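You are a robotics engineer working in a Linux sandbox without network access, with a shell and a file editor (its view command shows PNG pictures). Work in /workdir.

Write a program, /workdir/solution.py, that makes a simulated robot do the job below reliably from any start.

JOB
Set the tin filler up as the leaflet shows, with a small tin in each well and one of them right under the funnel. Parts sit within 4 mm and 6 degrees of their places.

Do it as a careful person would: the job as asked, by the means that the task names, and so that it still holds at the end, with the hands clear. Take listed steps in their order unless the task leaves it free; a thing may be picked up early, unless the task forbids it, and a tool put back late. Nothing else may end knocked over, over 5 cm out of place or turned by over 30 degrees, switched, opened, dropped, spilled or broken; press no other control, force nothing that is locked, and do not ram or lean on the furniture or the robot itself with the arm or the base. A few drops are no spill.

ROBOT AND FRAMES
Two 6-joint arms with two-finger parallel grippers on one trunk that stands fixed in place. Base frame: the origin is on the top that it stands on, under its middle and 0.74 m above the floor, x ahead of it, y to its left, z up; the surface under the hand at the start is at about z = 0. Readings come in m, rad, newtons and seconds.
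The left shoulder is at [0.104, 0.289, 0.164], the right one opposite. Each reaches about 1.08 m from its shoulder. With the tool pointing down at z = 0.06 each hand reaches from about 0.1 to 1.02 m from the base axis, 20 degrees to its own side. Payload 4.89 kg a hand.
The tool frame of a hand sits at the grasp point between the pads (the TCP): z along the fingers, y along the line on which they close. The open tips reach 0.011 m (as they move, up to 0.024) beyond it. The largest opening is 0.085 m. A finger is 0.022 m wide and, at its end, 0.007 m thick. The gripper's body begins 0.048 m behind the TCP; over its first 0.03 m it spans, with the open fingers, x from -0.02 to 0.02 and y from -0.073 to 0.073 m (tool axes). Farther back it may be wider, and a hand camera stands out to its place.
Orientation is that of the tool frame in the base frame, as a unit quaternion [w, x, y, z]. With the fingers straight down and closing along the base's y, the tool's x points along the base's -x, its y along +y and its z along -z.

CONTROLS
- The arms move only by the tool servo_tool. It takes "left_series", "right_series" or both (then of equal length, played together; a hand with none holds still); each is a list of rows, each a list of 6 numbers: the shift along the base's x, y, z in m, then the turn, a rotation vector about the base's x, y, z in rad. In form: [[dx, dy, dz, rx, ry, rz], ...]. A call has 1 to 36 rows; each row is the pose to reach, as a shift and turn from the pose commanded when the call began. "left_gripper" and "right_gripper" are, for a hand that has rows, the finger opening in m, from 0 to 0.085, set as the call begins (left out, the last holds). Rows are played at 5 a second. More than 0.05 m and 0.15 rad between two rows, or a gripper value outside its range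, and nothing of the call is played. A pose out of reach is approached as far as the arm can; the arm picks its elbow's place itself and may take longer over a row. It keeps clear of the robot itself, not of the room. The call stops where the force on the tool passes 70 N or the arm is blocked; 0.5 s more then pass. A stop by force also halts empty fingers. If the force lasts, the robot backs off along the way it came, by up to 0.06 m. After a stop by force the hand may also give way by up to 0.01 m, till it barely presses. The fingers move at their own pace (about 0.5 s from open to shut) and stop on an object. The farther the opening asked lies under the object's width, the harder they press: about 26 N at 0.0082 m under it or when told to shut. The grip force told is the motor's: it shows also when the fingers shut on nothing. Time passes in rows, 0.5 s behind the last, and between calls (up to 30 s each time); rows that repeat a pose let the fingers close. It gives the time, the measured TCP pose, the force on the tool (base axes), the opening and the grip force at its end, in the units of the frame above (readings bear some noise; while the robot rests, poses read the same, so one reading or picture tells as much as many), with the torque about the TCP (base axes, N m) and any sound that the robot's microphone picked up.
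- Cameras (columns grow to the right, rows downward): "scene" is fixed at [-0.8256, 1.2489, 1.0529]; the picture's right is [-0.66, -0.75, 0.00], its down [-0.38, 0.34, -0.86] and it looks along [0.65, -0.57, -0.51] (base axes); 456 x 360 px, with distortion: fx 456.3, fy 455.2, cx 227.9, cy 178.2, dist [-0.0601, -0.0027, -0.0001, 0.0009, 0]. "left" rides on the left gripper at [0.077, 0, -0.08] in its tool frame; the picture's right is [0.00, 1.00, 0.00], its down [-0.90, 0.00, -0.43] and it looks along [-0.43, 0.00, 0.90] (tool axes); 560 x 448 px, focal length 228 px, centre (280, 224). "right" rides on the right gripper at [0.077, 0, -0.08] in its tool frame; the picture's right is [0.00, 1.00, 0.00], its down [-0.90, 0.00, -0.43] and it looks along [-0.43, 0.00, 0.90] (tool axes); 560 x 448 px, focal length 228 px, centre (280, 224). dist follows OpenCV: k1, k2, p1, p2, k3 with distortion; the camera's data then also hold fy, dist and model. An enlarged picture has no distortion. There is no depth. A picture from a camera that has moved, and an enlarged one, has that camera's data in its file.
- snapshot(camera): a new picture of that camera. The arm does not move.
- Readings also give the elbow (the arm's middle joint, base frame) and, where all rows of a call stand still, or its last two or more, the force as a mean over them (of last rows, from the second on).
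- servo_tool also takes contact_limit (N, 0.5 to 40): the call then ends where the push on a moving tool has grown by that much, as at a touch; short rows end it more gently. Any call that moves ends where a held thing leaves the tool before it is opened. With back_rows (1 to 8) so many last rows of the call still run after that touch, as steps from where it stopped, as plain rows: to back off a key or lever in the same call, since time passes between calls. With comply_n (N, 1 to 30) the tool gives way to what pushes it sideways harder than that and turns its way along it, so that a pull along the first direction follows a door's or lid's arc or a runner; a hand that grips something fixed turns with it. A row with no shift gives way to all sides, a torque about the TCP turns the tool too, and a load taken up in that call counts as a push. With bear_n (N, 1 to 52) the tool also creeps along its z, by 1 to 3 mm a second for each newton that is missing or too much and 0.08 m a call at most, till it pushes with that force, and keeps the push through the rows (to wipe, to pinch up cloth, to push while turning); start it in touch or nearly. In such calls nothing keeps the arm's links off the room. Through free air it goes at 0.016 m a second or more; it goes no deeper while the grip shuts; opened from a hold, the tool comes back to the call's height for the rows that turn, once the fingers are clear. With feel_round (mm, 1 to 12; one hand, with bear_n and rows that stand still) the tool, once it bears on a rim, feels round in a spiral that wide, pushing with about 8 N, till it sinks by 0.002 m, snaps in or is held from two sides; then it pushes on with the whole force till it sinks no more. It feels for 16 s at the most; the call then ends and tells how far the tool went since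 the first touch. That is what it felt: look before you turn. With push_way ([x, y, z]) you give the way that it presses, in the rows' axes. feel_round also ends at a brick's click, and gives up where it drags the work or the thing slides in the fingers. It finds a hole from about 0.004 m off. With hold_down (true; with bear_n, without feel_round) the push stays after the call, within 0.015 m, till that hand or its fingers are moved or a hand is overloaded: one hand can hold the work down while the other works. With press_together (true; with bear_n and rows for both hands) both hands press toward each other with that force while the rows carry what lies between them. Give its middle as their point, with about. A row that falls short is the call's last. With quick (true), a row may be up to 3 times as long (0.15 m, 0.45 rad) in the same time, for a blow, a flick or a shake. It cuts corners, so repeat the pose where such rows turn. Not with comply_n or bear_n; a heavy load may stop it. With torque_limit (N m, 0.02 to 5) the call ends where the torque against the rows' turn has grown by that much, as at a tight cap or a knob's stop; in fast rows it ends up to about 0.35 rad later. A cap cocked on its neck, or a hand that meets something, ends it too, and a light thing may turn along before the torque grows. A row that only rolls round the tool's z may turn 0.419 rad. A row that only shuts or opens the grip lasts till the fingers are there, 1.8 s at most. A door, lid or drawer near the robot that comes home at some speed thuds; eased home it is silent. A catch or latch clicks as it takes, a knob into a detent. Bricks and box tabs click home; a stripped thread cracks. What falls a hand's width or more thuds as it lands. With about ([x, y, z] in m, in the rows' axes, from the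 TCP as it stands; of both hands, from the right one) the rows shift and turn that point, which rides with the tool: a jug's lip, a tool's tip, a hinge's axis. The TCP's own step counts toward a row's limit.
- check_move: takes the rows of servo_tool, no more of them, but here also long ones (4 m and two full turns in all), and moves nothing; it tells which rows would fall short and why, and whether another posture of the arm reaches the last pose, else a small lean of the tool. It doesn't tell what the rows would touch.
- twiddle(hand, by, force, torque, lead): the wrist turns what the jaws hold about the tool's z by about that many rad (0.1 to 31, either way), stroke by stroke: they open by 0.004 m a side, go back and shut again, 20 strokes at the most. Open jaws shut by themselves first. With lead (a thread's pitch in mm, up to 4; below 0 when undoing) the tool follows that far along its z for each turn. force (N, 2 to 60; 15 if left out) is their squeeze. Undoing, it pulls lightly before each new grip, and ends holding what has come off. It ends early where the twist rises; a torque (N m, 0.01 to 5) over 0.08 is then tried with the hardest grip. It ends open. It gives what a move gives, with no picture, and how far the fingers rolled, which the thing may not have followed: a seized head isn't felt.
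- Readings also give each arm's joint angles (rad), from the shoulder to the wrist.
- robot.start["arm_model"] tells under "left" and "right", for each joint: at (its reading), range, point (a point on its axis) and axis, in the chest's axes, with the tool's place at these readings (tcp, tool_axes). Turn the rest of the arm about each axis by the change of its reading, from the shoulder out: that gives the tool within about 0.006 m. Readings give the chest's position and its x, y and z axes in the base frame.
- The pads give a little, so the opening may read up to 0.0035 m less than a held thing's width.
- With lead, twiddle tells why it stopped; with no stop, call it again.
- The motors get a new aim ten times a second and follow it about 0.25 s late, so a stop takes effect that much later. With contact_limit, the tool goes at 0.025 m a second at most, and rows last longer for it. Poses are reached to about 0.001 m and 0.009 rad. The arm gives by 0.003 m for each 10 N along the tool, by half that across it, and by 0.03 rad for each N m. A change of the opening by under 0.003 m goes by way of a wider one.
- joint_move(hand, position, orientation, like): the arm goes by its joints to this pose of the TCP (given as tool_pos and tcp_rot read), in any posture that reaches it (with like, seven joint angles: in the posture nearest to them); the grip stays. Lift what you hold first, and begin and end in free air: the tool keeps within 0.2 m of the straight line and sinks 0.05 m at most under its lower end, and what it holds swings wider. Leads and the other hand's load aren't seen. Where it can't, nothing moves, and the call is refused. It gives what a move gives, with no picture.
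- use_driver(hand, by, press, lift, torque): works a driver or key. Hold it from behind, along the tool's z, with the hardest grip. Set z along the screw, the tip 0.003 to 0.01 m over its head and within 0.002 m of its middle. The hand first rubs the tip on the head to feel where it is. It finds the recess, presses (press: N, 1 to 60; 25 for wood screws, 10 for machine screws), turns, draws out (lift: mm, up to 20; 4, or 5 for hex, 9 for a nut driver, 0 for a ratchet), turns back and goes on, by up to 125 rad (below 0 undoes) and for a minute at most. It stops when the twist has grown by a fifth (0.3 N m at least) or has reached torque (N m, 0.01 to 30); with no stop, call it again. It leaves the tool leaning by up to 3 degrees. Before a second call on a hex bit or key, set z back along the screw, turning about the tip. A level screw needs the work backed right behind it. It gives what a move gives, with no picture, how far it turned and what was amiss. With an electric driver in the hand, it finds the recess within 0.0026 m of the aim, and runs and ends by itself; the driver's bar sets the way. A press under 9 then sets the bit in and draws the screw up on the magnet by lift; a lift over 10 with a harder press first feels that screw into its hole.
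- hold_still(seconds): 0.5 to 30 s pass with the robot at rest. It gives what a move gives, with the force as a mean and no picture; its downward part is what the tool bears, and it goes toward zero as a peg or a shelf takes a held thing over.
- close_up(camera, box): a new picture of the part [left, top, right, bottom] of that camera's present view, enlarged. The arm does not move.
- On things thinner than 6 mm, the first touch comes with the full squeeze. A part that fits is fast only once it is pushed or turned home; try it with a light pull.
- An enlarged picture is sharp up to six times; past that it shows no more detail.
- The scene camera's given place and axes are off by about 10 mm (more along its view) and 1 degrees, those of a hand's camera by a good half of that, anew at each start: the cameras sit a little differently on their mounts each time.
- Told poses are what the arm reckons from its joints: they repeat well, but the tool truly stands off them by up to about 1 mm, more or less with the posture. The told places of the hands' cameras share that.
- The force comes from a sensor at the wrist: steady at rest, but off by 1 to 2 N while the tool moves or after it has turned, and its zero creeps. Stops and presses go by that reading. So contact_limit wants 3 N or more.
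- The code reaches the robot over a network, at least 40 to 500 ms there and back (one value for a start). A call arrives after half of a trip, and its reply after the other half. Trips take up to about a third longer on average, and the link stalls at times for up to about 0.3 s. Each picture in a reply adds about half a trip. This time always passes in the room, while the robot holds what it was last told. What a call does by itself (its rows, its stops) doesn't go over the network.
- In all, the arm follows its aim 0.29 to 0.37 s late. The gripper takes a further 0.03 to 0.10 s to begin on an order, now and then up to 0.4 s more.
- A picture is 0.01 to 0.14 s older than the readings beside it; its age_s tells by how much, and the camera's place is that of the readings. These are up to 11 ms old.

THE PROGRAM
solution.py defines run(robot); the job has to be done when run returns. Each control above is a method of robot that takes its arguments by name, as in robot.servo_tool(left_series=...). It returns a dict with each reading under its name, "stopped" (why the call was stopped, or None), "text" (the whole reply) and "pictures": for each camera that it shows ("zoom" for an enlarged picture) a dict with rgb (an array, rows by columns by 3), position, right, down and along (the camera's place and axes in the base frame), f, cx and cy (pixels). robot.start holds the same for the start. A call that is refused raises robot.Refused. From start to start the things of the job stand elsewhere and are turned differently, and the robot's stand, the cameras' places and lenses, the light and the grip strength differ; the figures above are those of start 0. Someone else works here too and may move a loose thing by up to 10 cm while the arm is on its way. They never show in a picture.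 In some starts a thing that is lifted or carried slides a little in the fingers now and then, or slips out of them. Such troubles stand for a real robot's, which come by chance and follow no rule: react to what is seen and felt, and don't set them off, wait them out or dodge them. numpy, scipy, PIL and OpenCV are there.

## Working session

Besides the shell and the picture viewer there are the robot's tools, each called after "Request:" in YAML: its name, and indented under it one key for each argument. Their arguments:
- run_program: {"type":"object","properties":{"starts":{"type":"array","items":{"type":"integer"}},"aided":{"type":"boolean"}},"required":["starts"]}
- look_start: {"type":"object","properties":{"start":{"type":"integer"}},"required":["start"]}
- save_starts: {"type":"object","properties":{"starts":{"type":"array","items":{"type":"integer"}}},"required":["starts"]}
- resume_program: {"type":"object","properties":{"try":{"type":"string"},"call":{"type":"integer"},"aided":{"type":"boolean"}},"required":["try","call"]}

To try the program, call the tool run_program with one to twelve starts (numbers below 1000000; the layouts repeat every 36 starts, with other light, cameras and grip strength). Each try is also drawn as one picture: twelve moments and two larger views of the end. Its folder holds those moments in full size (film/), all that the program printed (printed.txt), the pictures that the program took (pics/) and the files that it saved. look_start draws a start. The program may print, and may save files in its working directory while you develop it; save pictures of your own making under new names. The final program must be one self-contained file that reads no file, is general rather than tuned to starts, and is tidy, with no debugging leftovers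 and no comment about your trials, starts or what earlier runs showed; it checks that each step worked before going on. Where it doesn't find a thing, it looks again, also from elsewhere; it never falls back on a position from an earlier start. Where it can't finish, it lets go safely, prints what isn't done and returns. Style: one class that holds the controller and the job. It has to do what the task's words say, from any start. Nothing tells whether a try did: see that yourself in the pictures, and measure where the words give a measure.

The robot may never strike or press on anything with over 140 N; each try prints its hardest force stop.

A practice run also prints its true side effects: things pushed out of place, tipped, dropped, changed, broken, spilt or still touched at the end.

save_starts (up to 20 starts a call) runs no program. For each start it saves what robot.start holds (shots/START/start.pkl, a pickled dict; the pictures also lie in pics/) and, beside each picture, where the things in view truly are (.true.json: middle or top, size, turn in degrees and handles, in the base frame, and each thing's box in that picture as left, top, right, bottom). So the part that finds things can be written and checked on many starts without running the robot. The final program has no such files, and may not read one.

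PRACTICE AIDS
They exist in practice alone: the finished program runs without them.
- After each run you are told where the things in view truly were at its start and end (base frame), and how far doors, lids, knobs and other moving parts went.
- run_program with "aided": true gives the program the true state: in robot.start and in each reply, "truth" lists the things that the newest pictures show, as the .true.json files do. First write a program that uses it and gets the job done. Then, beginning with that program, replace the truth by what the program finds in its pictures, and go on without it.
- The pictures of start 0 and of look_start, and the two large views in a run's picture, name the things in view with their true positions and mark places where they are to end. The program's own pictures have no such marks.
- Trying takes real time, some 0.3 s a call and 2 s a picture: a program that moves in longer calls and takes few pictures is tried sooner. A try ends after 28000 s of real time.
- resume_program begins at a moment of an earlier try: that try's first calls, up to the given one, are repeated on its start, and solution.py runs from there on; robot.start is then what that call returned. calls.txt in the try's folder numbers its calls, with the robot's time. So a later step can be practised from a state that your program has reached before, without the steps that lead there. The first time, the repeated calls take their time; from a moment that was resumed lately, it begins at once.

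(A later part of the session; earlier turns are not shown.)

Request:
run_program:
  starts: [124,132,121,117,129,141,110]
  aided: true

```text
start 124: the program ran to its end; ended at 1006 s after 422 calls; force stops 0; side effects: none; picture: runs/023_start124/film.png
truly, at the start (base frame, m): filler base middle [0.407, 0.008, 0.018], turned -92.0 degrees; turntable middle [0.424, -0.275, 0.028], turned -164.0 degrees; small tin middle [0.212, -0.123, 0.01], turned 69.0 degrees; small tin middle [0.266, -0.277, 0.015], turned 134.0 degrees; filler post middle [0.267, 0.287, 0.056], turned -90.0 degrees; filler post middle [0.268, 0.227, 0.056], turned -90.0 degrees; funnel bridge middle [0.377, 0.373, 0.023], turned 0.0 degrees; dropping funnel middle [0.391, 0.171, 0.034], turned -35.0 degrees; pink sock middle [0.615, 0.208, 0.016], its own corners (two of the hem, then the upper outer ends) [[0.684, 0.198, 0.01], [0.577, 0.188, 0.049], [0.658, 0.207, 0.002], [0.659, 0.152, 0.009]], the middle of its top edge [0.611, 0.252, 0.001], 40% lying open; filler leaflet middle [0.64, -0.205, 0.133], turned -90.0 degrees; pink sock middle [0.547, 0.501, 0.011], its own corners (two of the hem, then the upper outer ends) [[0.469, 0.463, 0.003], [0.573, 0.498, 0.019], [0.566, 0.484, 0.002], [0.55, 0.503, 0.001]], the middle of its top edge [0.549, 0.582, 0.005], 45% lying open; grey parts tray middle [0.377, 0.303, 0.045], turned -90.0 degrees; black parts tray middle [0.365, -0.295, 0.006], turned -90.0 degrees; door lever middle [0.772, 0.711, 0.281], turned to -0.0 degrees (shut 0.0, open 40.0); cream muslin middle [0.33, 0.504, 0.017], its own corners [[0.439, 0.47, 0.001], [0.339, 0.488, 0.001], [0.252, 0.587, 0.002], [0.359, 0.456, 0.051]], 24%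 lying open
truly, at the end (base frame, m): filler base middle [0.407, 0.008, 0.018], turned -92.0 degrees; turntable middle [0.389, 0.008, 0.037], turned -92.0 degrees; small tin middle [0.363, -0.034, 0.028], turned 81.0 degrees; small tin middle [0.366, 0.052, 0.028], turned -33.0 degrees; small tin middle [0.439, 0.006, 0.028], turned 162.0 degrees; filler post middle [0.435, -0.098, 0.065], turned -148.0 degrees; filler post middle [0.443, 0.113, 0.065], turned -110.0 degrees; funnel bridge middle [0.439, 0.007, 0.104], turned -92.0 degrees; dropping funnel middle [0.439, 0.007, 0.105], turned 173.0 degrees; plunger middle [0.439, 0.007, 0.132], turned 172.0 degrees
truly, parts that move: door lever turns from 0 (shut) to 40 (open) degrees: -0 at the start, -0 to -0 on the way, -0 at the end
Setback: a post slipped out of the fingers
The tin filler is set up.
calls 422 pics 180 t 1006 cpu 348

start 132: the program ran to its end; ended at 847 s after 392 calls; force stops 0; side effects: none; picture: runs/023_start132/film.png
truly, at the start (base frame, m): filler base middle [0.304, -0.028, 0.018], turned 174.0 degrees; turntable middle [0.417, -0.327, 0.028], turned -66.0 degrees; small tin middle [0.247, -0.326, 0.015], turned -100.0 degrees; small tin middle [0.274, -0.396, 0.015], turned -91.0 degrees; filler post middle [0.281, 0.274, 0.056], turned -93.0 degrees; filler post middle [0.278, 0.214, 0.056], turned -93.0 degrees; funnel bridge middle [0.337, 0.374, 0.021], turned 176.0 degrees; dropping funnel middle [0.439, 0.131, 0.029], turned 166.0 degrees; plunger middle [0.084, 0.262, 0.029], turned -119.0 degrees; filler leaflet middle [0.643, -0.22, 0.133], turned -91.0 degrees; pink sock middle [0.615, 0.208, 0.016], its own corners (two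 of the hem, then the upper outer ends) [[0.684, 0.198, 0.01], [0.577, 0.188, 0.049], [0.658, 0.207, 0.002], [0.659, 0.152, 0.009]], the middle of its top edge [0.611, 0.252, 0.001], 40% lying open; black parts tray middle [0.367, -0.326, 0.006], turned -91.0 degrees; grey parts tray middle [0.392, 0.283, 0.045], turned -93.0 degrees; green face cloth middle [0.329, -0.525, 0.031], its own corners [[0.356, -0.48, 0.003], [0.256, -0.492, 0.003], [0.268, -0.575, 0.003], [0.434, -0.518, 0.005]], 18% lying open
truly, at the end (base frame, m): filler base middle [0.304, -0.028, 0.018], turned 174.0 degrees; turntable middle [0.306, -0.01, 0.037], turned -66.0 degrees; small tin middle [0.301, -0.059, 0.028], turned -53.0 degrees; small tin middle [0.266, 0.019, 0.028], turned -45.0 degrees; small tin middle [0.352, 0.01, 0.028], turned -37.0 degrees; filler post middle [0.196, -0.048, 0.065], turned -99.0 degrees; filler post middle [0.405, -0.071, 0.065], turned -127.0 degrees; funnel bridge middle [0.301, -0.059, 0.104], turned -6.0 degrees; dropping funnel middle [0.301, -0.059, 0.105], turned -126.0 degrees; plunger middle [0.301, -0.059, 0.132], turned 84.0 degrees
The tin filler is set up.
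calls 392 pics 166 t 847 cpu 231

start 121: the program ran to its end; ended at 755 s after 327 calls; force stops 0; side effects: none; picture: runs/023_start121/film.png
truly, at the start (base frame, m): filler base middle [0.398, 0.087, 0.018], turned -95.0 degrees; turntable middle [0.415, -0.195, 0.028], turned -65.0 degrees; small tin middle [0.176, -0.05, 0.01], turned -98.0 degrees; small tin middle [0.273, -0.195, 0.015], turned -90.0 degrees; filler post middle [0.252, 0.398, 0.056], turned -95.0 degrees; filler post middle [0.247, 0.338, 0.056], turned -95.0 degrees; funnel bridge middle [0.368, 0.474, 0.023], turned -5.0 degrees; dropping funnel middle [0.495, 0.286, 0.058], turned 174.0 degrees; filler leaflet middle [0.64, -0.105, 0.133], turned -90.0 degrees; black parts tray middle [0.365, -0.195, 0.006], turned -90.0 degrees; pink sock middle [0.615, 0.308, 0.016], its own corners (two of the hem, then the upper outer ends) [[0.684, 0.298, 0.01], [0.577, 0.288, 0.049], [0.658, 0.307, 0.002], [0.659, 0.252, 0.009]], the middle of its top edge [0.611, 0.352, 0.001], 40% lying open; pink sock middle [0.547, 0.601, 0.011], its own corners (two of the hem, then the upper outer ends) [[0.469, 0.563, 0.003], [0.573, 0.598, 0.019], [0.566, 0.584, 0.002], [0.55, 0.603, 0.001]], the middle of its top edge [0.549, 0.682, 0.005], 45% lying open; grey parts tray middle [0.363, 0.404, 0.045], turned -95.0 degrees; door lever middle [0.772, 0.811, 0.281], turned to -0.0 degrees (shut 0.0, open 40.0); cream muslin middle [0.33, 0.604, 0.017], its own corners [[0.439, 0.57, 0.001], [0.339, 0.588, 0.001], [0.252, 0.687, 0.002], [0.359, 0.556, 0.051]], 24% lying open; green face cloth middle [0.329, -0.425, 0.031], its own corners [[0.356, -0.38, 0.003], [0.256, -0.392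, 0.003], [0.268, -0.475, 0.003], [0.434, -0.418, 0.005]], 18% lying open
truly, at the end (base frame, m): filler base middle [0.398, 0.087, 0.018], turned -95.0 degrees; turntable middle [0.38, 0.088, 0.037], turned 26.0 degrees; small tin middle [0.352, 0.047, 0.028], turned -73.0 degrees; small tin middle [0.43, 0.084, 0.028], turned -65.0 degrees; small tin middle [0.358, 0.134, 0.028], turned -51.0 degrees; filler post middle [0.421, -0.02, 0.065], turned 134.0 degrees; filler post middle [0.439, 0.189, 0.065], turned -121.0 degrees; funnel bridge middle [0.43, 0.085, 0.104], turned -94.0 degrees; dropping funnel middle [0.43, 0.085, 0.105], turned 149.0 degrees; plunger middle [0.429, 0.085, 0.132], turned 131.0 degrees
truly, parts that move: door lever turns from 0 (shut) to 40 (open) degrees: -0 at the start, -0 to -0 on the way, -0 at the end
The tin filler is set up.
calls 327 pics 142 t 754 cpu 218

start 117: the program ran to its end; ended at 808 s after 358 calls; force stops 0; side effects: none; picture: runs/023_start117/film.png
truly, at the start (base frame, m): filler base middle [0.382, -0.021, 0.018], turned 171.0 degrees; turntable middle [0.415, -0.295, 0.028], turned -65.0 degrees; small tin middle [0.273, -0.223, 0.015], turned -90.0 degrees; small tin middle [0.088, -0.222, 0.01], turned 47.0 degrees; small tin middle [0.252, -0.3, 0.015], turned -110.0 degrees; filler post middle [0.257, 0.273, 0.056], turned -91.0 degrees; funnel bridge middle [0.256, 0.393, 0.02], turned -179.0 degrees; dropping funnel middle [0.457, 0.233, 0.06], turned -91.0 degrees; plunger middle [0.08, 0.2, 0.029], turned -172.0 degrees; filler leaflet middle [0.64, -0.205, 0.133], turned -90.0 degrees; pink sock middle [0.615, 0.209, 0.016], its own corners (two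 of the hem, then the upper outer ends) [[0.684, 0.198, 0.01], [0.577, 0.189, 0.049], [0.658, 0.207, 0.002], [0.659, 0.152, 0.009]], the middle of its top edge [0.611, 0.253, 0.001], 40% lying open; grey parts tray middle [0.368, 0.285, 0.045], turned -91.0 degrees; black parts tray middle [0.365, -0.295, 0.006], turned -90.0 degrees; green face cloth middle [0.33, -0.525, 0.031], its own corners [[0.356, -0.48, 0.003], [0.256, -0.492, 0.003], [0.268, -0.575, 0.003], [0.434, -0.518, 0.005]], 18% lying open; pink sock middle [0.547, 0.502, 0.011], its own corners (two of the hem, then the upper outer ends) [[0.469, 0.464, 0.003], [0.572, 0.498, 0.019], [0.566, 0.484, 0.002], [0.55, 0.504, 0.001]], the middle of its top edge [0.549, 0.582, 0.005], 45% lying open
truly, at the end (base frame, m): filler base middle [0.382, -0.021, 0.018], turned 171.0 degrees; turntable middle [0.385, -0.004, 0.037], turned -69.0 degrees; small tin middle [0.378, -0.052, 0.028], turned -70.0 degrees; small tin middle [0.346, 0.027, 0.028], turned 83.0 degrees; small tin middle [0.432, 0.014, 0.028], turned -72.0 degrees; filler post middle [0.481, -0.069, 0.065], turned -136.0 degrees; filler post middle [0.274, -0.036, 0.065], turned -110.0 degrees; funnel bridge middle [0.377, -0.053, 0.104], turned -9.0 degrees; dropping funnel middle [0.377, -0.053, 0.105], turned -121.0 degrees; plunger middle [0.378, -0.052, 0.132], turned -153.0 degrees
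The tin filler is set up.
calls 358 pics 155 t 808 cpu 239

start 129: the program ran to its end; ended at 825 s after 352 calls; force stops 0; side effects: none; picture: runs/023_start129/film.png
truly, at the start (base frame, m): filler base middle [0.359, 0.092, 0.018], turned -86.0 degrees; turntable middle [0.415, -0.195, 0.028], turned -65.0 degrees; small tin middle [0.18, 0.008, 0.01], turned -174.0 degrees; small tin middle [0.154, -0.266, 0.01], turned 100.0 degrees; small tin middle [0.273, -0.267, 0.015], turned -90.0 degrees; funnel bridge middle [0.389, 0.476, 0.023], turned 2.0 degrees; dropping funnel middle [0.483, 0.359, 0.06], turned -88.0 degrees; plunger middle [0.175, 0.265, 0.04], turned 53.0 degrees; filler leaflet middle [0.647, -0.104, 0.133], turned -89.0 degrees; pink sock middle [0.547, 0.601, 0.011], its own corners (two of the hem, then the upper outer ends) [[0.469, 0.563, 0.003], [0.573, 0.598, 0.019], [0.566, 0.584, 0.002], [0.55, 0.603, 0.001]], the middle of its top edge [0.549, 0.682, 0.005], 45% lying open; door lever middle [0.772, 0.811, 0.281], turned to -0.0 degrees (shut 0.0, open 40.0); cream muslin middle [0.33, 0.604, 0.017], its own corners [[0.439, 0.57, 0.001], [0.339, 0.588, 0.001], [0.252, 0.687, 0.002], [0.359, 0.556, 0.051]], 24% lying open; grey parts tray middle [0.391, 0.406, 0.045], turned -88.0 degrees; black parts tray middle [0.365, -0.195, 0.006], turned -90.0 degrees; pink sock middle [0.615, 0.308, 0.016], its own corners (two of the hem, then the upper outer ends) [[0.684, 0.298, 0.01], [0.577, 0.288, 0.049], [0.658, 0.307, 0.002], [0.659, 0.252, 0.009]], the middle of its top edge [0.611, 0.352, 0.001], 40% lying open
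truly, at the end (base frame, m): filler base middle [0.359, 0.092, 0.018], turned -86.0 degrees; turntable middle [0.341, 0.091, 0.037], turned -85.0 degrees; small tin middle [0.32, 0.047, 0.028], turned -154.0 degrees; small tin middle [0.313, 0.132, 0.028], turned 149.0 degrees; small tin middle [0.391, 0.095, 0.028], turned -56.0 degrees; filler post middle [0.399, -0.009, 0.065], turned -139.0 degrees; filler post middle [0.384, 0.2, 0.065], turned -110.0 degrees; funnel bridge middle [0.391, 0.095, 0.104], turned -85.0 degrees; dropping funnel middle [0.391, 0.095, 0.105], turned -124.0 degrees; plunger middle [0.391, 0.095, 0.132], turned -161.0 degrees
truly, parts that move: door lever turns from 0 (shut) to 40 (open) degrees: -0 at the start, -0 to -0 on the way, -0 at the end
The tin filler is set up.
calls 352 pics 152 t 825 cpu 219

start 141: the program ran to its end; ended at 1166 s after 435 calls; force stops 0; side effects: none; picture: runs/023_start141/film.png
truly, at the start (base frame, m): filler base middle [0.357, 0.081, 0.018], turned -87.0 degrees; turntable middle [0.399, -0.215, 0.028], turned -60.0 degrees; small tin middle [0.258, -0.227, 0.015], turned -85.0 degrees; small tin middle [0.264, -0.299, 0.015], turned -85.0 degrees; filler post middle [0.263, 0.374, 0.056], turned -93.0 degrees; filler post middle [0.259, 0.314, 0.056], turned -93.0 degrees; dropping funnel middle [0.46, 0.328, 0.06], turned -93.0 degrees; plunger middle [0.334, 0.481, 0.034], turned 44.0 degrees; filler leaflet middle [0.631, -0.137, 0.133], turned -91.0 degrees; pink sock middle [0.615, 0.308, 0.016], its own corners (two of the hem, then the upper outer ends) [[0.684, 0.298, 0.01], [0.577, 0.288, 0.049], [0.658, 0.307, 0.002], [0.659, 0.252, 0.009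]], the middle of its top edge [0.611, 0.352, 0.001], 40% lying open; black parts tray middle [0.349, -0.219, 0.006], turned -85.0 degrees; pink sock middle [0.547, 0.601, 0.011], its own corners (two of the hem, then the upper outer ends) [[0.469, 0.563, 0.003], [0.573, 0.598, 0.019], [0.566, 0.584, 0.002], [0.55, 0.603, 0.001]], the middle of its top edge [0.549, 0.682, 0.005], 45% lying open; door lever middle [0.772, 0.811, 0.281], turned to -0.0 degrees (shut 0.0, open 40.0); grey parts tray middle [0.373, 0.383, 0.045], turned -93.0 degrees; green face cloth middle [0.329, -0.425, 0.031], its own corners [[0.356, -0.38, 0.003], [0.256, -0.392, 0.003], [0.268, -0.475, 0.003], [0.434, -0.418, 0.005]], 18% lying open
truly, at the end (base frame, m): filler base middle [0.357, 0.081, 0.018], turned -87.0 degrees; turntable middle [0.34, 0.08, 0.037], turned 33.0 degrees; small tin middle [0.317, 0.036, 0.028], turned -154.0 degrees; small tin middle [0.39, 0.082, 0.028], turned -53.0 degrees; small tin middle [0.313, 0.122, 0.028], turned -53.0 degrees; filler post middle [0.394, -0.022, 0.065], turned -165.0 degrees; filler post middle [0.384, 0.187, 0.065], turned -108.0 degrees; funnel bridge middle [0.389, 0.083, 0.104], turned -87.0 degrees; dropping funnel middle [0.389, 0.082, 0.105], turned -134.0 degrees; plunger middle [0.389, 0.082, 0.132], turned -53.0 degrees
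truly, parts that move: door lever turns from 0 (shut) to 40 (open) degrees: -0 at the start, -0 to -0 on the way, -0 at the end
Setback: a bridge has been moved
Setback: a bridge slipped out of the fingers
Setback: a bridge slipped out of the fingers
The tin filler is set up.
calls 435 pics 187 t 1166 cpu 305

start 110: the program ran to its end; ended at 1267 s after 472 calls; force stops 0; side effects: none; picture: runs/023_start110/film.png
truly, at the start (base frame, m): filler base middle [0.366, 0.045, 0.018], turned -90.0 degrees; turntable middle [0.415, -0.245, 0.028], turned -65.0 degrees; small tin middle [0.097, -0.199, 0.01], turned -123.0 degrees; small tin middle [0.248, -0.305, 0.015], turned -14.0 degrees; filler post middle [0.249, 0.327, 0.056], turned -85.0 degrees; filler post middle [0.255, 0.267, 0.056], turned -85.0 degrees; funnel bridge middle [0.179, 0.259, 0.012], turned 89.0 degrees; dropping funnel middle [0.452, 0.311, 0.06], turned -85.0 degrees; plunger middle [0.315, 0.25, 0.034], turned -126.0 degrees; filler leaflet middle [0.645, -0.154, 0.133], turned -89.0 degrees; black parts tray middle [0.365, -0.245, 0.006], turned -90.0 degrees; pink sock middle [0.615, 0.258, 0.016], its own corners (two of the hem, then the upper outer ends) [[0.684, 0.248, 0.01], [0.577, 0.238, 0.049], [0.658, 0.257, 0.002], [0.659, 0.202, 0.009]], the middle of its top edge [0.611, 0.302, 0.001], 40% lying open; pink sock middle [0.547, 0.551, 0.011], its own corners (two of the hem, then the upper outer ends) [[0.469, 0.513, 0.003], [0.573, 0.548, 0.019], [0.566, 0.534, 0.002], [0.55, 0.553, 0.001]], the middle of its top edge [0.549, 0.632, 0.005], 45% lying open; door lever middle [0.772, 0.761, 0.281], turned to -0.0 degrees (shut 0.0, open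 40.0); green face cloth middle [0.329, -0.475, 0.031], its own corners [[0.356, -0.43, 0.003], [0.256, -0.442, 0.003], [0.268, -0.525, 0.003], [0.434, -0.468, 0.005]], 18% lying open; grey parts tray middle [0.357, 0.352, 0.045], turned -85.0 degrees
truly, at the end (base frame, m): filler base middle [0.366, 0.045, 0.018], turned -90.0 degrees; turntable middle [0.349, 0.044, 0.037], turned 30.0 degrees; small tin middle [0.324, 0.001, 0.028], turned 43.0 degrees; small tin middle [0.399, 0.045, 0.028], turned -77.0 degrees; small tin middle [0.324, 0.087, 0.028], turned 16.0 degrees; filler post middle [0.398, -0.06, 0.065], turned -143.0 degrees; filler post middle [0.398, 0.15, 0.065], turned -108.0 degrees; funnel bridge middle [0.399, 0.045, 0.104], turned 90.0 degrees; dropping funnel middle [0.4, 0.045, 0.105], turned -116.0 degrees; plunger middle [0.4, 0.044, 0.132], turned -171.0 degrees
truly, parts that move: door lever turns from 0 (shut) to 40 (open) degrees: -0 at the start, -0 to -0 on the way, -0 at the end
Setback: a tin has been moved
Setback: a plunger lies askew in the fingers
Setback: a plunger is not where it was
Setback: a plunger slipped out of the fingers
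The tin filler is set up.
calls 472 pics 202 t 1267 cpu 444
```

```bash
cd /workdir && wc -l src/*.py && cat build.py && cat dev_tail.py && grep TEXT runs/023*/trace.txt | cut -c1-260 | head -40
```

```text
  217 src/a_arm.py
   81 src/b_shape.py
  106 src/c_parts.py
  215 src/d_vision.py
  212 src/e_search.py
  312 src/f_control.py
  210 src/g_look.py
  325 src/h_job.py
 1678 total
import sys,glob
parts=[open(f).read() for f in sorted(glob.glob('/workdir/src/*.py'))]+[open(f).read() for f in sys.argv[1:]]
open('/workdir/solution.py','w').write(''.join(parts))
import py_compile; py_compile.compile('/workdir/solution.py',doraise=True)


# ======== development harness (not part of the final program)
import pickle, sys, time, traceback
np.set_printoptions(precision=1, suppress=True, linewidth=200)
KN={'filler base':'base','turntable':'turntable','small tin':'tin','filler post':'post','funnel bridge':'bridge','dropping funnel':'funnel','plunger':'plunger','grey parts tray':'grey tray','black parts tray':'black tray','filler leaflet':'leaflet'}
def run(robot):
    G=globals(); LOG=open('trace.txt','w'); S=Record(n=0,t=0,truth=[],all=[],views={},events=[],depth=0)
    def log(*a): print(f'[{S.n} {S.t:.0f}s c{time.process_time():.0f}]',*a,file=LOG,flush=True)
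    G['log']=log
    def terr(kind,frame,truth=None):
        c=apply(frame,FORMS[kind].middle); cs=[x for x in (truth or S.truth) if KN.get(x['name'])==kind]
        if not cs: return f'@{c*1000} T{np.degrees(tilt_of(frame)):.1f}'
        x=min(cs,key=lambda x:np.linalg.norm(c-x['centre']))
        return f"err{(c-x['centre'])*1000} T{np.degrees(tilt_of(frame)):.1f}/{x['tilt']}"+('' if FORMS[kind].round else f" Y{np.degrees(yaw_of(frame)):.1f}/{x['yaw']}")
    class R:
        Refused=robot.Refused; start=robot.start
        def __getattr__(s,k):
            def f(**kw):
                S.n+=1
                o=getattr(robot,k)(**kw); S.t=o.get('t',S.t)
                if o.get('pictures'): S.truth=o.get('truth') or []; S.all+=S.truth
                if k=='servo_tool':
                    h='left' if 'left_series' in kw else 'right'; last=np.array(kw[h+'_series'][-1])
                    T=pose(o[h+'_tool_pos'],Rotation.from_quat(np.roll(o[h+'_tcp_rot'],-1)).as_matrix())
                    log('   .',h[0],len(kw[h+'_series']),last[:3]*1000,{a[-7:]:np.round(b,4).tolist() for a,b in kw.items() if 'series' not in a},'lag',difference(T,stepped(x.told_tool(h),last))*1000,'F',np.array(o[h+'_wrist_force']),f"w{o[h+'_width']*1000:.1f} g{o[h+'_grasp_force']}",o['stopped'] or '',o.get('sound') or '')
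                    if o['stopped']: S.events.append(o['text'])
                    for l in o['text'].split('\n'):
                        if l.strip() and not l.startswith(('t:','left_','right_','left joints','right joints','chest','stopped')): log('   TEXT',l[:200])
                    if not o['stopped'] and apart(T,stepped(x.told_tool(h),last),0.008,0.05)>1: log('   ! SHORT',[np.round(o[g+'_joint angles'],2).tolist() for g in (h,OTHER[h])],[l for l in o['text'].split('\n') if 'row' in l])
                return o
            return f
    x=TinFiller(R())
    mv=make_view
    def mk(hand,joints,picture,fix,balls):
        v=mv(hand,joints,picture,fix,balls); v.rgb=np.asarray(picture['rgb']); v.n=S.n
        S.views[S.n]=dict(hand=hand,pic={k:b for k,b in picture.items() if k!='rgb'},fix=fix.copy(),balls=balls.astype(np.float32),truth=S.truth,things=[(t.kind,t.pose.copy()) for t in x.things],now={k:b for k,b in x.now.items() if k not in('pictures','truth','text')},held={h:o and (o.thing.kind,o.grip.copy(),o.width) for h,o in x.held.items()},fixes=dict(x.fixes))
        return v
    G['make_view']=mk
    def overlay(name,views,form,frame,others):
        ims=[]
        for v in views[:4]:
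            im=v.rgb.copy()
            for fm,T,oth,cols in [(o.form,o.pose,without(others,o)+[Record(form=form,pose=frame)],((255,255,0),(255,120,0))) for o in others]+[(form,frame,others,((0,255,255),(255,0,255)))]:
                m=edge_matches(v,fm,T,0.001,oth,600)
                if m:
                    for p,a in zip(m.pixels,agreement(m)): cv2.circle(im,tuple((p*16).round().astype(int)),8,cols[int(a<0.4)],-1,cv2.LINE_AA,4)
            ims.append(cv2.resize(im[::-1,::-1,::-1],(560,448)))
        cv2.imwrite(f'o{S.n:03d}_{name}.jpg',np.hstack(ims))
    def wrap(name,after=None,cls=TinFiller):
        old=getattr(cls,name)
        def f(s,*a,**k):
            if not after: log(name,*[getattr(b,'kind',b) for b in a if isinstance(b,str) or hasattr(b,'kind')])
            pre=[v.camera.copy() for v in a[0]] if name=='register' else None
            try: r=old(s,*a,**k)
            except Exception as e: log(name,'raised',repr(e)); raise
            if after: after(r,*a,**({'pre':pre} if pre else {}))
            return r
        setattr(cls,name,f)
    for n in ('do_step','grasp','carry','confirm','find','survey','review','put_back','unwind','finish','let_go','replan'):
        if hasattr(TinFiller,n): wrap(n)
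    wrap('travel',lambda *a:None); wrap('lose',lambda *a:None); wrap('rise',lambda *a:None)
    wrap('identify',lambda r,kind,*a:log('identify',kind,[f'{t.support:.2f} '+terr(kind,t.pose,S.all[-600:]) for t in x.kit(kind)]))
    wrap('adopt_fixes',lambda r,*a:log('mounts',*[x.fixes[h]*1000 for h in HANDS]))
    wrap('plan',lambda r,t,goals,lee=0,out=():log('plan',t.kind,len(goals),lee,[o.kind for o in out],*((r.hand,round(float(r.cost),2),round(r.width,3),'take',r.take[:3,3]*1000,r.take[:3,2]*10,'put',r.put[:3,3]*1000,r.put[:3,2]*10) if r else ['none'])))
    wrap('register',lambda r,views,*a,pre=None:log('register',*[(v.camera-p)[:3,3]*1000 for v,p in zip(views,pre)]))
    def quiet(name):
        old=G[name]
        def f(*a,**k):
            S.depth+=1
            try: r=old(*a,**k)
            finally: S.depth-=1
            if name=='search': log('search',a[1],[f'{t.support:.2f}@{middle_of(t)*1000}T{np.degrees(tilt_of(t.pose)):.0f}' for t in sorted(r,key=lambda t:-t.support)[:5]])
            elif not S.depth and sys._getframe(1).f_code.co_name+name!='remeasurefit':
                if name=='refit': kind,known,sup=a[1],a[3],r.support
                else:
                    kind=[k for k in FORMS if FORMS[k] is a[1]][0]; known=list(a[5]) if len(a)>5 else []; sup=support(a[0],[explained(v,known) for v in a[0]],kind,r)
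                log(name if name=='refit' or a[3].size else '   ~',kind,[v.n for v in a[0]][:4],f'sup {sup:.2f} share {r.share:.2f}','moved',(apply(r.pose,FORMS[kind].middle)-apply(a[2],FORMS[kind].middle))*1000,terr(kind,r.pose))
                if name=='refit' or a[3].size: overlay(name+'_'+kind,a[0],FORMS[kind],r.pose,known)
            return r
        G[name]=f
    for n in ('search','refit','fit'): quiet(n)
    try: x.work()
    except Exception: log(traceback.format_exc()); print(traceback.format_exc()[-600:])
    finally: pickle.dump(dict(views=S.views,events=S.events),open('log.pkl','wb'))
    print('calls',S.n,'pics',len(S.views),'t',round(S.t),'cpu',round(time.process_time()))
runs/023_start124/trace.txt:[251 539s c164]    TEXT heard: thud
```

```bash
cd /workdir && cat src/a_arm.py src/b_shape.py src/c_parts.py
```

```text
"""Sets up the tin filler: turntable, three tins, two posts, bridge, funnel, plunger."""
import itertools
from types import SimpleNamespace as Record

import cv2
import numpy as np
from scipy.spatial import cKDTree
from scipy.spatial.distance import cdist
from scipy.spatial.transform import Rotation

# ---------------------------------------------------------------- poses (4 x 4 matrices)

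HANDS = ("left", "right")
OTHER = {"left": "right", "right": "left"}
EX, EY, UP = np.eye(3)


def unit(v):
    return v / np.maximum(np.linalg.norm(v, axis=-1, keepdims=True), 1e-12)


def turn(rotvec):
    return Rotation.from_rotvec(rotvec).as_matrix()


def pose(place=(0, 0, 0), axes=np.eye(3)):
    out = np.eye(4)
    out[:3, :3], out[:3, 3] = axes, place
    return out


def inverse(frame):
    return pose(-frame[:3, :3].T @ frame[:3, 3], frame[:3, :3].T)


def apply(frame, points):
    return np.asarray(points, float) @ frame[:3, :3].T + frame[:3, 3]


def shifted(frame, by):
    return pose(frame[:3, 3] + by, frame[:3, :3])


def difference(start, goal):
    """The shift and the rotation vector, in base axes, that take one pose to another."""
    spin = Rotation.from_matrix(goal[:3, :3] @ start[:3, :3].T).as_rotvec()
    return np.r_[goal[:3, 3] - start[:3, 3], spin]


def stepped(frame, step):
    return pose(frame[:3, 3] + step[:3], turn(step[3:]) @ frame[:3, :3])


def swing(a, b):
    """The shortest rotation that takes direction a to direction b."""
    axis = np.cross(a, b)
    if np.linalg.norm(axis) < 1e-9:
        axis = np.cross(a, EY if abs(a[1]) < 0.9 else EX) * 1e-9
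    return turn(unit(axis) * np.arctan2(np.linalg.norm(axis), np.dot(a, b)))


def heading(angle):
    return np.array([np.cos(angle), np.sin(angle), 0.0])


def tilt_of(frame):
    return np.arccos(np.clip(frame[2, 2], -1, 1))


def yaw_of(frame):
    return np.arctan2(frame[1, 0], frame[0, 0])


def tool_down(yaw=0.0, pitch=0.0):
    """Tool axes: fingers down, the camera facing along yaw, the fingers pitched towards there."""
    return turn(UP * yaw) @ turn(-EY * pitch) @ np.diag([-1.0, 1.0, -1.0])


def apart(a, b, distance, angle):
    """How far two poses differ, in units of a distance or of an angle, whichever gives more."""
    step = difference(a, b)
    return max(np.linalg.norm(step[:3]) / distance, np.linalg.norm(step[3:]) / angle)


# ---------------------------------------------------------------- the arms

ARM_FOOT = np.array([0.06, -0.42, 0.164])  # the right arm; the left one is its mirror image
UPPER_ARM, FOREARM, WRIST_SIDE, WRIST_LINK, HAND_LENGTH = 0.425, 0.392, 0.134, 0.1, 0.242
JOINT_LOW = np.array([-1.7, -1.3, 0.3, -1.0, 0.4, -2.95])
JOINT_HIGH = np.array([1.9, 1.8, 2.78, 4.6, 2.74, 2.95])
MAST = [((0, 0, -0.01), (0, 0, 0.02), 0.055), ((0, 0, 0.07), (-0.12, 0, 0.08), 0.045),
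        ((-0.02, 0, 0.09), (-0.115, 0, 1.0), 0.035), ((-0.1, 0, 0.92), (0, 0, 1.1), 0.08)]
MAST_BALLS = np.array([[*centre, radius] for a, b, radius in MAST
                       for centre in np.linspace(a, b, int(np.linalg.norm(np.subtract(a, b)) / radius) + 2)])
BERTH = np.array([0.018, 0.006, 0.008, 0.03, 0.03, 0, 0, 0, 0, 0])  # the extra room that the robot itself leaves round its links
GRIPPER_BARS = [[(0, 0.04, -0.06), (0, -0.04, -0.06)], [(0.08, 0, -0.1), (-0.03, 0, -0.1)],
                [(0, 0.04, -0.005), (0, -0.04, -0.005)]]
OPEN = 0.085
CAMERA_MOUNT = pose([0.077, 0, -0.08], np.array([[0, -0.9034, -0.4288], [1, 0, 0], [0, -0.4288, 0.9034]]))


def mirrored(hand, frames):
    flip = np.array([1.0, -1.0 if hand == "left" else 1.0, 1.0, 1.0])
    return frames * flip[:, None] * flip


def arm_chain(hand, joints):
    """For rows of joint angles: the tool poses, and the links as (start, end, radius)."""
    q = np.atleast_2d(joints).T[:, :, None]
    ahead, side = np.cos(q[0]) * EX + np.sin(q[0]) * EY, np.cos(q[0]) * EY - np.sin(q[0]) * EX

    def leaning(angle):
        return np.sin(angle) * ahead + np.cos(angle) * UP

    foot = ARM_FOOT + 0 * ahead
    elbow = foot + UPPER_ARM * leaning(q[1])
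    wrist = elbow + FOREARM * leaning(q[1] + q[2])
    out, top = leaning(q[1] + q[2] - q[3] + np.pi / 2), leaning(q[1] + q[2] - q[3])
    knuckle = wrist + WRIST_SIDE * side
    centre = knuckle + WRIST_LINK * out
    z = np.cos(q[4]) * side - np.sin(q[4]) * top
    x = -np.cos(q[5]) * out - np.sin(q[5]) * np.cross(z, out)
    tools = np.tile(np.eye(4), (len(z), 1, 1))
    tools[:, :3] = np.stack([x, np.cross(z, x), z, centre + HAND_LENGTH * z], axis=2)
    links = [(foot - 0.15 * UP, foot - 0.12 * UP, 0.077), (foot - 0.08 * UP, foot + 0.025 * UP, 0.062),
             (foot + 0.04 * side, foot + 0.158 * side, 0.061),
             (foot + 0.138 * side, elbow + 0.138 * side, 0.052),
             (elbow + 0.02 * side, elbow + 0.155 * side, 0.06),
             (elbow + 0.007 * side, wrist + 0.007 * side + 0.055 * leaning(q[1] + q[2]), 0.042),
             (wrist - 0.015 * side, knuckle, 0.042), (knuckle - 0.02 * out, centre, 0.042),
             (centre - 0.02 * z, centre + 0.085 * z, 0.044)]
    flip = np.array([1.0, -1.0 if hand == "left" else 1.0, 1.0])
    return mirrored(hand, tools), [(a * flip, b * flip, radius) for a, b, radius in links]


def wide_links(hand, joints):
    return [(a, b, radius + berth) for (a, b, radius), berth in zip(arm_chain(hand, joints)[1], BERTH)]


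def arm_joints(hand, tools):
    """Elbow-up joint angles for tool poses; NaN where a pose is out of the arm's range."""
    tools = mirrored(hand, np.reshape(tools, (-1, 4, 4)))
    x, z = tools[:, :3, 0], tools[:, :3, 2]
    centre = tools[:, :3, 3] - HAND_LENGTH * z - ARM_FOOT
    with np.errstate(invalid="ignore", divide="ignore"):
        pan = np.arctan2(centre[:, 1], centre[:, 0]) - np.arcsin(WRIST_SIDE / np.hypot(*centre.T[:2]))
        ahead = np.stack([np.cos(pan), np.sin(pan), 0 * pan], 1)
        side = np.cross(UP, ahead)
        across = (z * side).sum(1)
        top = unit(across[:, None] * side - z)
        out = np.cross(side, top)
        roll = np.arctan2(-(x * np.cross(z, out)).sum(1), -(x * out).sum(1))
        wrist = centre - WRIST_LINK * out
        far, high = (wrist * ahead).sum(1), wrist[:, 2]
        bend = np.arccos((far ** 2 + high ** 2 - UPPER_ARM ** 2 - FOREARM ** 2) / (2 * UPPER_ARM * FOREARM))
        lift = np.arctan2(far, high) - np.arctan2(FOREARM * np.sin(bend), UPPER_ARM + FOREARM * np.cos(bend))
        pitch = lift + bend - np.arctan2((top * ahead).sum(1), top[:, 2])
        joints = np.stack([pan, lift, bend, pitch, np.arccos(across), roll], 1)
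        joints[~((joints >= JOINT_LOW) & (joints <= JOINT_HIGH)).all(1)] = np.nan
    return joints


def wrist_lead(joints):
    """How far the wrist stands ahead of the arm's foot; near zero the arm may tip into another posture."""
    _, lift, bend, pitch, _, _ = np.transpose(joints)
    return UPPER_ARM * np.sin(lift) + FOREARM * np.sin(lift + bend) + WRIST_LINK * np.cos(lift + bend - pitch)


def finger_tip(width):
    """How far the finger tips stand beyond the TCP at this opening."""
    return np.sqrt(0.0575 ** 2 - (width / 2 - 0.0057) ** 2) - 0.033


def hand_balls(width):
    """Balls (x, y, z, radius) in the tool frame that cover the gripper and its camera."""
    tip, half = finger_tip(width), width / 2
    crank = 0.67 - 0.8 * width / 0.085
    outer = (0.0306 + 0.0318 * np.cos(crank), 0.0318 * np.sin(crank) - 0.083)
    bars = [((half + 0.004, tip - 0.004), (half + 0.005, tip - 0.034), 6, (-0.007, 0, 0.007), 0.0045),
            ((half + 0.007, tip - 0.013), (half + 0.01, tip - 0.034), 4, (-0.005, 0.005), 0.005),
            ((half + 0.0085, tip - 0.042), (half + 0.0255, tip - 0.05), 3, (-0.007, 0.007), 0.008),
            ((half + 0.0075, tip - 0.0445), (0.0132, -0.077), 6, (-0.013, 0, 0.013), 0.007),
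            ((half + 0.0235, tip - 0.053), outer, 5, (-0.004, 0.004), 0.009),
            ((0.033, -0.083), outer, 3, (0,), 0.012)]
    balls = [(x, sign * y, z, radius) for a, b, count, xs, radius in bars
             for y, z in np.linspace(a, b, count) for x in xs for sign in (-1, 1)]
    balls += [(0, 0, -0.1, 0.039), (0, 0, -0.125, 0.041), (0.053, 0, -0.114, 0.018)]
    balls += [(-0.047, y, z, 0.017) for y in (-0.012, 0.012) for z in (-0.089, -0.108)]
    balls += [(0.081 + 0.9 * a, b, -0.096 + 0.43 * a, 0.018) for a in (-0.008, 0.008) for b in (-0.01, 0.01)]
    return np.array(balls)


def load_balls(form, grip):
    """Balls in the tool frame that cover a held shape."""
    points = form.skin[np.unique(np.round(form.skin / 0.014), axis=0, return_index=True)[1]]
    return np.c_[apply(grip, points), np.full(len(points), 0.008)]


def arm_balls(hand, joints, carried):
    """Centres (rows, balls, 3), radii and link numbers of balls that cover an arm and its hand."""
    tools, links = arm_chain(hand, joints)
    centres, radii, owners = [], [], []
    for number, (a, b, radius) in enumerate(links):
        count = int(np.linalg.norm(b[0] - a[0]) / (0.6 * radius)) + 2
        centres.append(np.linspace(a, b, count, axis=1))
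        radii += [radius] * count
        owners += [number] * count
    centres.append(np.einsum("nij,bj->nbi", tools[:, :3, :3], carried[:, :3]) + tools[:, None, :3, 3])
    return np.concatenate(centres, 1), np.r_[radii, carried[:, 3]], np.r_[owners, [len(links)] * len(carried)]


def link_gap(centres, radii, link):
    """The least distance, for each row, between balls and a link."""
    a, b = (np.reshape(end, (-1, 1, 3)) for end in link[:2])
    share = np.clip(((centres - a) * (b - a)).sum(2) / ((b - a) ** 2).sum(2), 0, 1)
    return (np.linalg.norm(centres - a - share[..., None] * (b - a), axis=2) - radii).min(1) - link[2]


# ---------------------------------------------------------------- shapes and their outlines


def shape(lathes=(), boxes=(), spacing=2.0):
    """A rigid shape from turned solids (x, y, profile of r and z) and boxes (low, high), all in mm."""
    points, tangents, cones, skin = [], [], [], []
    for x, y, profile in lathes:
        for r, z in profile:
            if r > 0:
                rim = np.array([heading(a) for a in np.linspace(0, 2 * np.pi, int(6.3 * r / spacing) + 8)[1:]])
                points.append([x, y, z] + r * rim)
                tangents.append(np.cross(UP, rim))
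        for a, b in zip(profile, profile[1:]):
            cones.append((x, y, *a, *b))
            for r, z in np.linspace(a, b, int(np.hypot(*np.subtract(a, b)) / 4) + 2):
                skin.append([[x, y, z] + r * heading(t) for t in np.linspace(0, 2 * np.pi, int(1.6 * r) + 2)[1:]])
    for low, high in boxes:
        ticks = [np.linspace(a, b, int((b - a) / 5) + 2) for a, b in zip(low, high)]
        grid = np.array(list(itertools.product(*ticks)))
        skin.append(grid[((grid == low) | (grid == high)).any(1)])
        corners = np.array(list(itertools.product(*zip(low, high))), float)
        for a, b in itertools.combinations(corners, 2):
            if (a != b).sum() == 1:
                points.append(np.linspace(a, b, int(np.linalg.norm(b - a) / spacing) + 2)[1:-1])
                tangents.append(np.tile(unit(b - a), (len(points[-1]), 1)))
    skin = np.concatenate(skin) / 1000
    skin = skin[np.unique(np.round(skin / 0.002), axis=0, return_index=True)[1]]
    middle = (skin.min(0) + skin.max(0)) / 2 * (1 if boxes else UP)
    return Record(points=np.concatenate(points) / 1000, tangents=np.concatenate(tangents), skin=skin,
                  cones=np.reshape(cones, (-1, 6)) / 1000, boxes=np.reshape(boxes, (-1, 2, 3)) / 1000,
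                  spacing=spacing / 1000, middle=middle, radius=np.linalg.norm(skin - middle, axis=1).max(),
                  round=len(lathes) == 1 and not boxes, sketches=None)


def blocked(form, points, eye, skip=0.0007):
    """Which points the shape hides from the eye (all in the shape's frame)."""
    rays = unit(eye - points)
    hit = np.zeros(len(points), bool)
    with np.errstate(invalid="ignore", divide="ignore"):
        if len(form.cones):
            x, y, r0, z0, r1, z1 = form.cones.T
            px, py, pz = points[:, :1] - x, points[:, 1:2] - y, points[:, 2:] - z0
            dx, dy, dz = rays.T[:, :, None]
            flat = z0 == z1
            far = -pz / dz
            radius = np.hypot(px + far * dx, py + far * dy)
            hit |= (flat & (far > skip) & ((radius - r0) * (radius - r1) < 0)).any(1)
            slope = (r1 - r0) / np.where(flat, np.nan, z1 - z0)
            here, grow = r0 - 2e-5 + slope * pz, slope * dz
            a, b = dx ** 2 + dy ** 2 - grow ** 2, px * dx + py * dy - here * grow
            root = np.sqrt(b ** 2 - a * (px ** 2 + py ** 2 - here ** 2))
            for far in ((-b + root) / a, (-b - root) / a):
                share = (pz + far * dz) / (z1 - z0)
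                hit |= ((far > skip) & (share > 0) & (share < 1)).any(1)
        for low, high in form.boxes:
            a, b = (low - points) / rays, (high - points) / rays
            enter, leave = np.fmin(a, b).max(1), np.fmax(a, b).min(1)
            hit |= (leave > skip) & (leave > enter)
    return hit


def outline(form, eye):
    """Points and tangents of the edges and contours that the eye sees (in the shape's frame)."""
    points, tangents = [form.points], [form.tangents]
    for x, y, r0, z0, r1, z1 in form.cones:
        if z1 - z0 > 0.002:
            away = max(np.hypot(eye[0] - x, eye[1] - y), 1e-9)
            cosine = (r0 + (r1 - r0) * (eye[2] - z0) / (z1 - z0)) / away
            if abs(cosine) < 1:
                count = int(np.hypot(r1 - r0, z1 - z0) / form.spacing) + 1
                share = (np.arange(count)[:, None] + 0.5) / count
                for sign in (-1, 1):
                    out = heading(np.arctan2(eye[1] - y, eye[0] - x) + sign * np.arccos(cosine))
                    along = (r1 - r0) * out + (z1 - z0) * UP
                    points.append([x, y, z0] + r0 * out + share * along)
                    tangents.append(np.tile(unit(along), (count, 1)))
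    points, tangents = np.concatenate(points), np.concatenate(tangents)
    seen = ~blocked(form, points, eye)
    return points[seen], tangents[seen]



# ---------------------------------------------------------------- the kit (shapes in mm)

SOCKET = [(13.3, 14), (13.3, 36.3), (10, 36.3), (8.3, 33.5), (8.3, 14)]
WELL = [(31, 4), (31, 12), (28.9, 12), (27, 10), (27, 4)]
EYELET = [(5.7, 0), (14.3, 0), (14.3, 12), (7.6, 12), (5.7, 9.6), (5.7, 0)]
WELLS = [50 * heading(angle) for angle in np.radians([90, 210, 330])]
TRAY = [((-116, -146, 0), (116, 146, 5)), ((-120, -150, 0), (120, -146, 12)), ((-120, 146, 0), (120, 150, 12)),
        ((-120, -150, 0), (-116, 150, 12)), ((116, -150, 0), (120, 150, 12))]
TRAY_TUBES = [(x, y, [(outer, 5), (outer, top), (inner, top), (inner, 5)]) for x, y, outer, inner, top in
              [(50, 90, 33, 28, 65), (50, -15, 30.2, 25.5, 89.5), (75, -110, 13, 9.8, 27), (15, -110, 13, 9.8, 27)]]
FORMS = {
    "base": shape([(-105, 50, SOCKET), (105, 50, SOCKET), (0, 0, [(5, 14), (5, 29.5), (3, 33.7), (0, 33.7)])],
                  [((-130, -92, 2), (130, 128, 14))]),
    "plate": shape(boxes=[((-130, -110, 2), (130, 110, 14))], spacing=3),
    "turntable": shape([(0, 0, [(0, 0), (85, 0), (85, 4), (12, 4), (12, 44), (10, 46), (0, 46)])]
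                       + [(x, y, WELL) for x, y, _ in WELLS], spacing=3),
    "tin": shape([(0, 0, [(0, 0), (25.2, 0), (25.9, 13.8), (25.6, 20), (24.6, 20), (24.8, 3), (23.6, 1.5), (0, 1.5)])]),
    "post": shape([(0, 0, [(0, 0), (6.2, 0), (8, 2), (8, 84.5), (5, 84.5), (5, 98.7), (3, 102), (0, 102)])], spacing=1),
    "bridge": shape([(0, 0, [(28.8, 0), (38.5, 0), (38.5, 12), (30.6, 12), (28.8, 9.5), (28.8, 0)]),
                     (105, 0, EYELET), (-105, 0, EYELET)],
                    [((37, -10.5, 0), (96, 10.5, 12)), ((-96, -10.5, 0), (-37, 10.5, 12))]),
    "funnel": shape([(0, 0, [(0, 0), (4.8, 0), (4.8, 16), (28, 50), (28, 58.5), (33, 58.5), (33, 62.7), (28, 62.7),
                             (28, 106), (26.3, 106), (25, 50), (0, 15)])]),
    "plunger": shape([(0, 0, [(0, 0), (1, 0), (3, 4), (3, 76), (22.2, 76), (24.5, 80.5), (24.5, 84), (28.8, 84),
                              (28.8, 86.5), (27, 89), (3, 89), (3, 97.5), (11, 97.5), (11.8, 99), (11.8, 112.5),
                              (8.8, 116), (0, 116)])], spacing=1.5),
    "grey tray": shape(TRAY_TUBES, TRAY + [((-100, y - 4, 5), (-40, y + 4, 17)) for y in (-65, 65)], spacing=4),
    "black tray": shape(boxes=TRAY, spacing=4),
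    "leaflet": shape(boxes=[((0, -210, -2), (297, 210, 0))], spacing=4),
}
LEAFLET_SLOPE = turn(-EY * np.radians(62.5))
FIXTURES = ("base", "leaflet", "grey tray", "black tray")
# The leaflet's steps in their order, with each part's places on the base (the tins': on the turntable).
SEATS = {"turntable": [(0, 0, 14)], "tin": [well + 4 * UP for well in WELLS], "post": [(-105, 50, 14), (105, 50, 14)],
         "bridge": [(0, 50, 98)], "funnel": [(0, 50, 52)], "plunger": [(0, 50, 74)]}
# How far above its place a part's close fit begins, how deep a tip goes in, and after which turn a part looks the same.
ENTRY = {"turntable": 21, "tin": 8, "post": 24, "bridge": 17, "funnel": 20, "plunger": 25}
DEPTH = {**ENTRY, "funnel": 58, "plunger": 84}
SYMMETRY = {"turntable": 120, "bridge": 180}
# Where the grey tray keeps parts upright.
HOLDERS = {"post": [(75, -110, 5), (15, -110, 5)], "funnel": [(50, 90, 7)], "plunger": [(50, -15, 7)]}
# The tilts at which parts lie steadily on their sides (degrees).
LYING = {"tin": [90], "post": [90], "funnel": [96], "plunger": [72]}
# Grips, the best first: x and z of the gripped spot, the width there, the room for the finger tips along
# and across the part's axis, and the angles between that axis and the fingers (degrees).
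SLANTS = (45, 60, 30, 75, 90)
GRIPS = {
    "turntable": [(0, 36, 24, 17, 30, (0,)), (0, 38, 24, 11, 30, (0, 30, 45))],
    "tin": [(0, 15, 52, 5.8, 30, (0,)), (0, 10, 52, 8, 30, (45, 135))],
    "post": [(0, 68, 16, 18, 30, (0,)), (0, 76, 16, 8, 30, (0,)), (0, 66, 16, 20, 6, SLANTS),
             (0, 25, 16, 20, 6, (90, 120))],
    "bridge": [(0, 6, 78, 6, 30, (0,)), (0, 6, 78, 3.5, 30, (0,)), (55, 6, 22, 4, 30, (0,)), (-55, 6, 22, 4, 30, (0,)),
               (0, 6, 78, 6, 30, (15, 30)), *((x, 6, 22, 5, 30, (0, 15, 30, 45)) for x in (62, -62, 76, -76))],
    "funnel": [(0, 85, 56, 15, 30, (0,)), (0, 85, 56, 19, 16, SLANTS), (0, 60, 66, 20, 20, (135,))],
    "plunger": [(0, 105, 23.6, 13, 30, (0,)), (0, 106, 23.6, 15.5, 14, SLANTS), (0, 106, 23.6, 15.5, 7, SLANTS),
                (0, 106, 23.6, 15.5, 4.5, (90,)), (0, 58, 6, 14, 14, (135,)), (0, 30, 6, 20, 6, (90, 120))],
}


def make_thing(kind, frame):
    return Record(kind=kind, form=FORMS[kind], pose=frame)


def middle_of(thing):
    return apply(thing.pose, thing.form.middle)


def skin_of(thing):
    return apply(thing.pose, thing.form.skin)


def without(things, *left_out):
    return [thing for thing in things if not any(thing is other for other in left_out)]


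def seated_pose(thing, seat):
    """Of the poses that put a thing in a seat, the one nearest to its present orientation."""
    axes = swing(thing.pose[:3, 2], seat[:3, 2]) @ thing.pose[:3, :3]
    if thing.kind in SYMMETRY:
        period = np.radians(SYMMETRY[thing.kind])
        axes = seat[:3, :3] @ turn(UP * period * round(yaw_of(seat[:3, :3].T @ axes) / period))
    return pose(seat[:3, 3], axes)


def sits_in(thing, seat, looseness=1.0):
    """Whether a thing is in a seat; the turntable also has to hold a well under the funnel's place."""
    centred = pose(thing.form.middle)
    return apart(thing.pose @ centred, seated_pose(thing, seat) @ centred, 0.0032,
                 0.04 if thing.kind == "turntable" else 0.085) < looseness


def spins(step):
    """Turns about a part's own axis, in steps of so many degrees."""
    return np.array([pose(axes=turn(UP * angle)) for angle in np.radians(np.arange(0, 360, step))])


def grips_of(kind):
    """The tool's poses in a part's frame, each with the width between the pads."""
    for x, z, width, along, across, leans in GRIPS[kind]:
        for lean in np.radians([sign * lean for lean in leans for sign in ((1, -1) if lean else (1,))]):
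            sine, cosine = max(abs(np.sin(lean)), 1e-6), max(abs(np.cos(lean)), 1e-6)
            past = min((along - 11 * sine) / cosine, (across - 11 * cosine) / sine) / 1000
            tool = pose([x / 1000, 0, z / 1000], tool_down(0, lean)) @ pose(UP * (past - finger_tip(width / 1000)))
            yield tool, width / 1000
```

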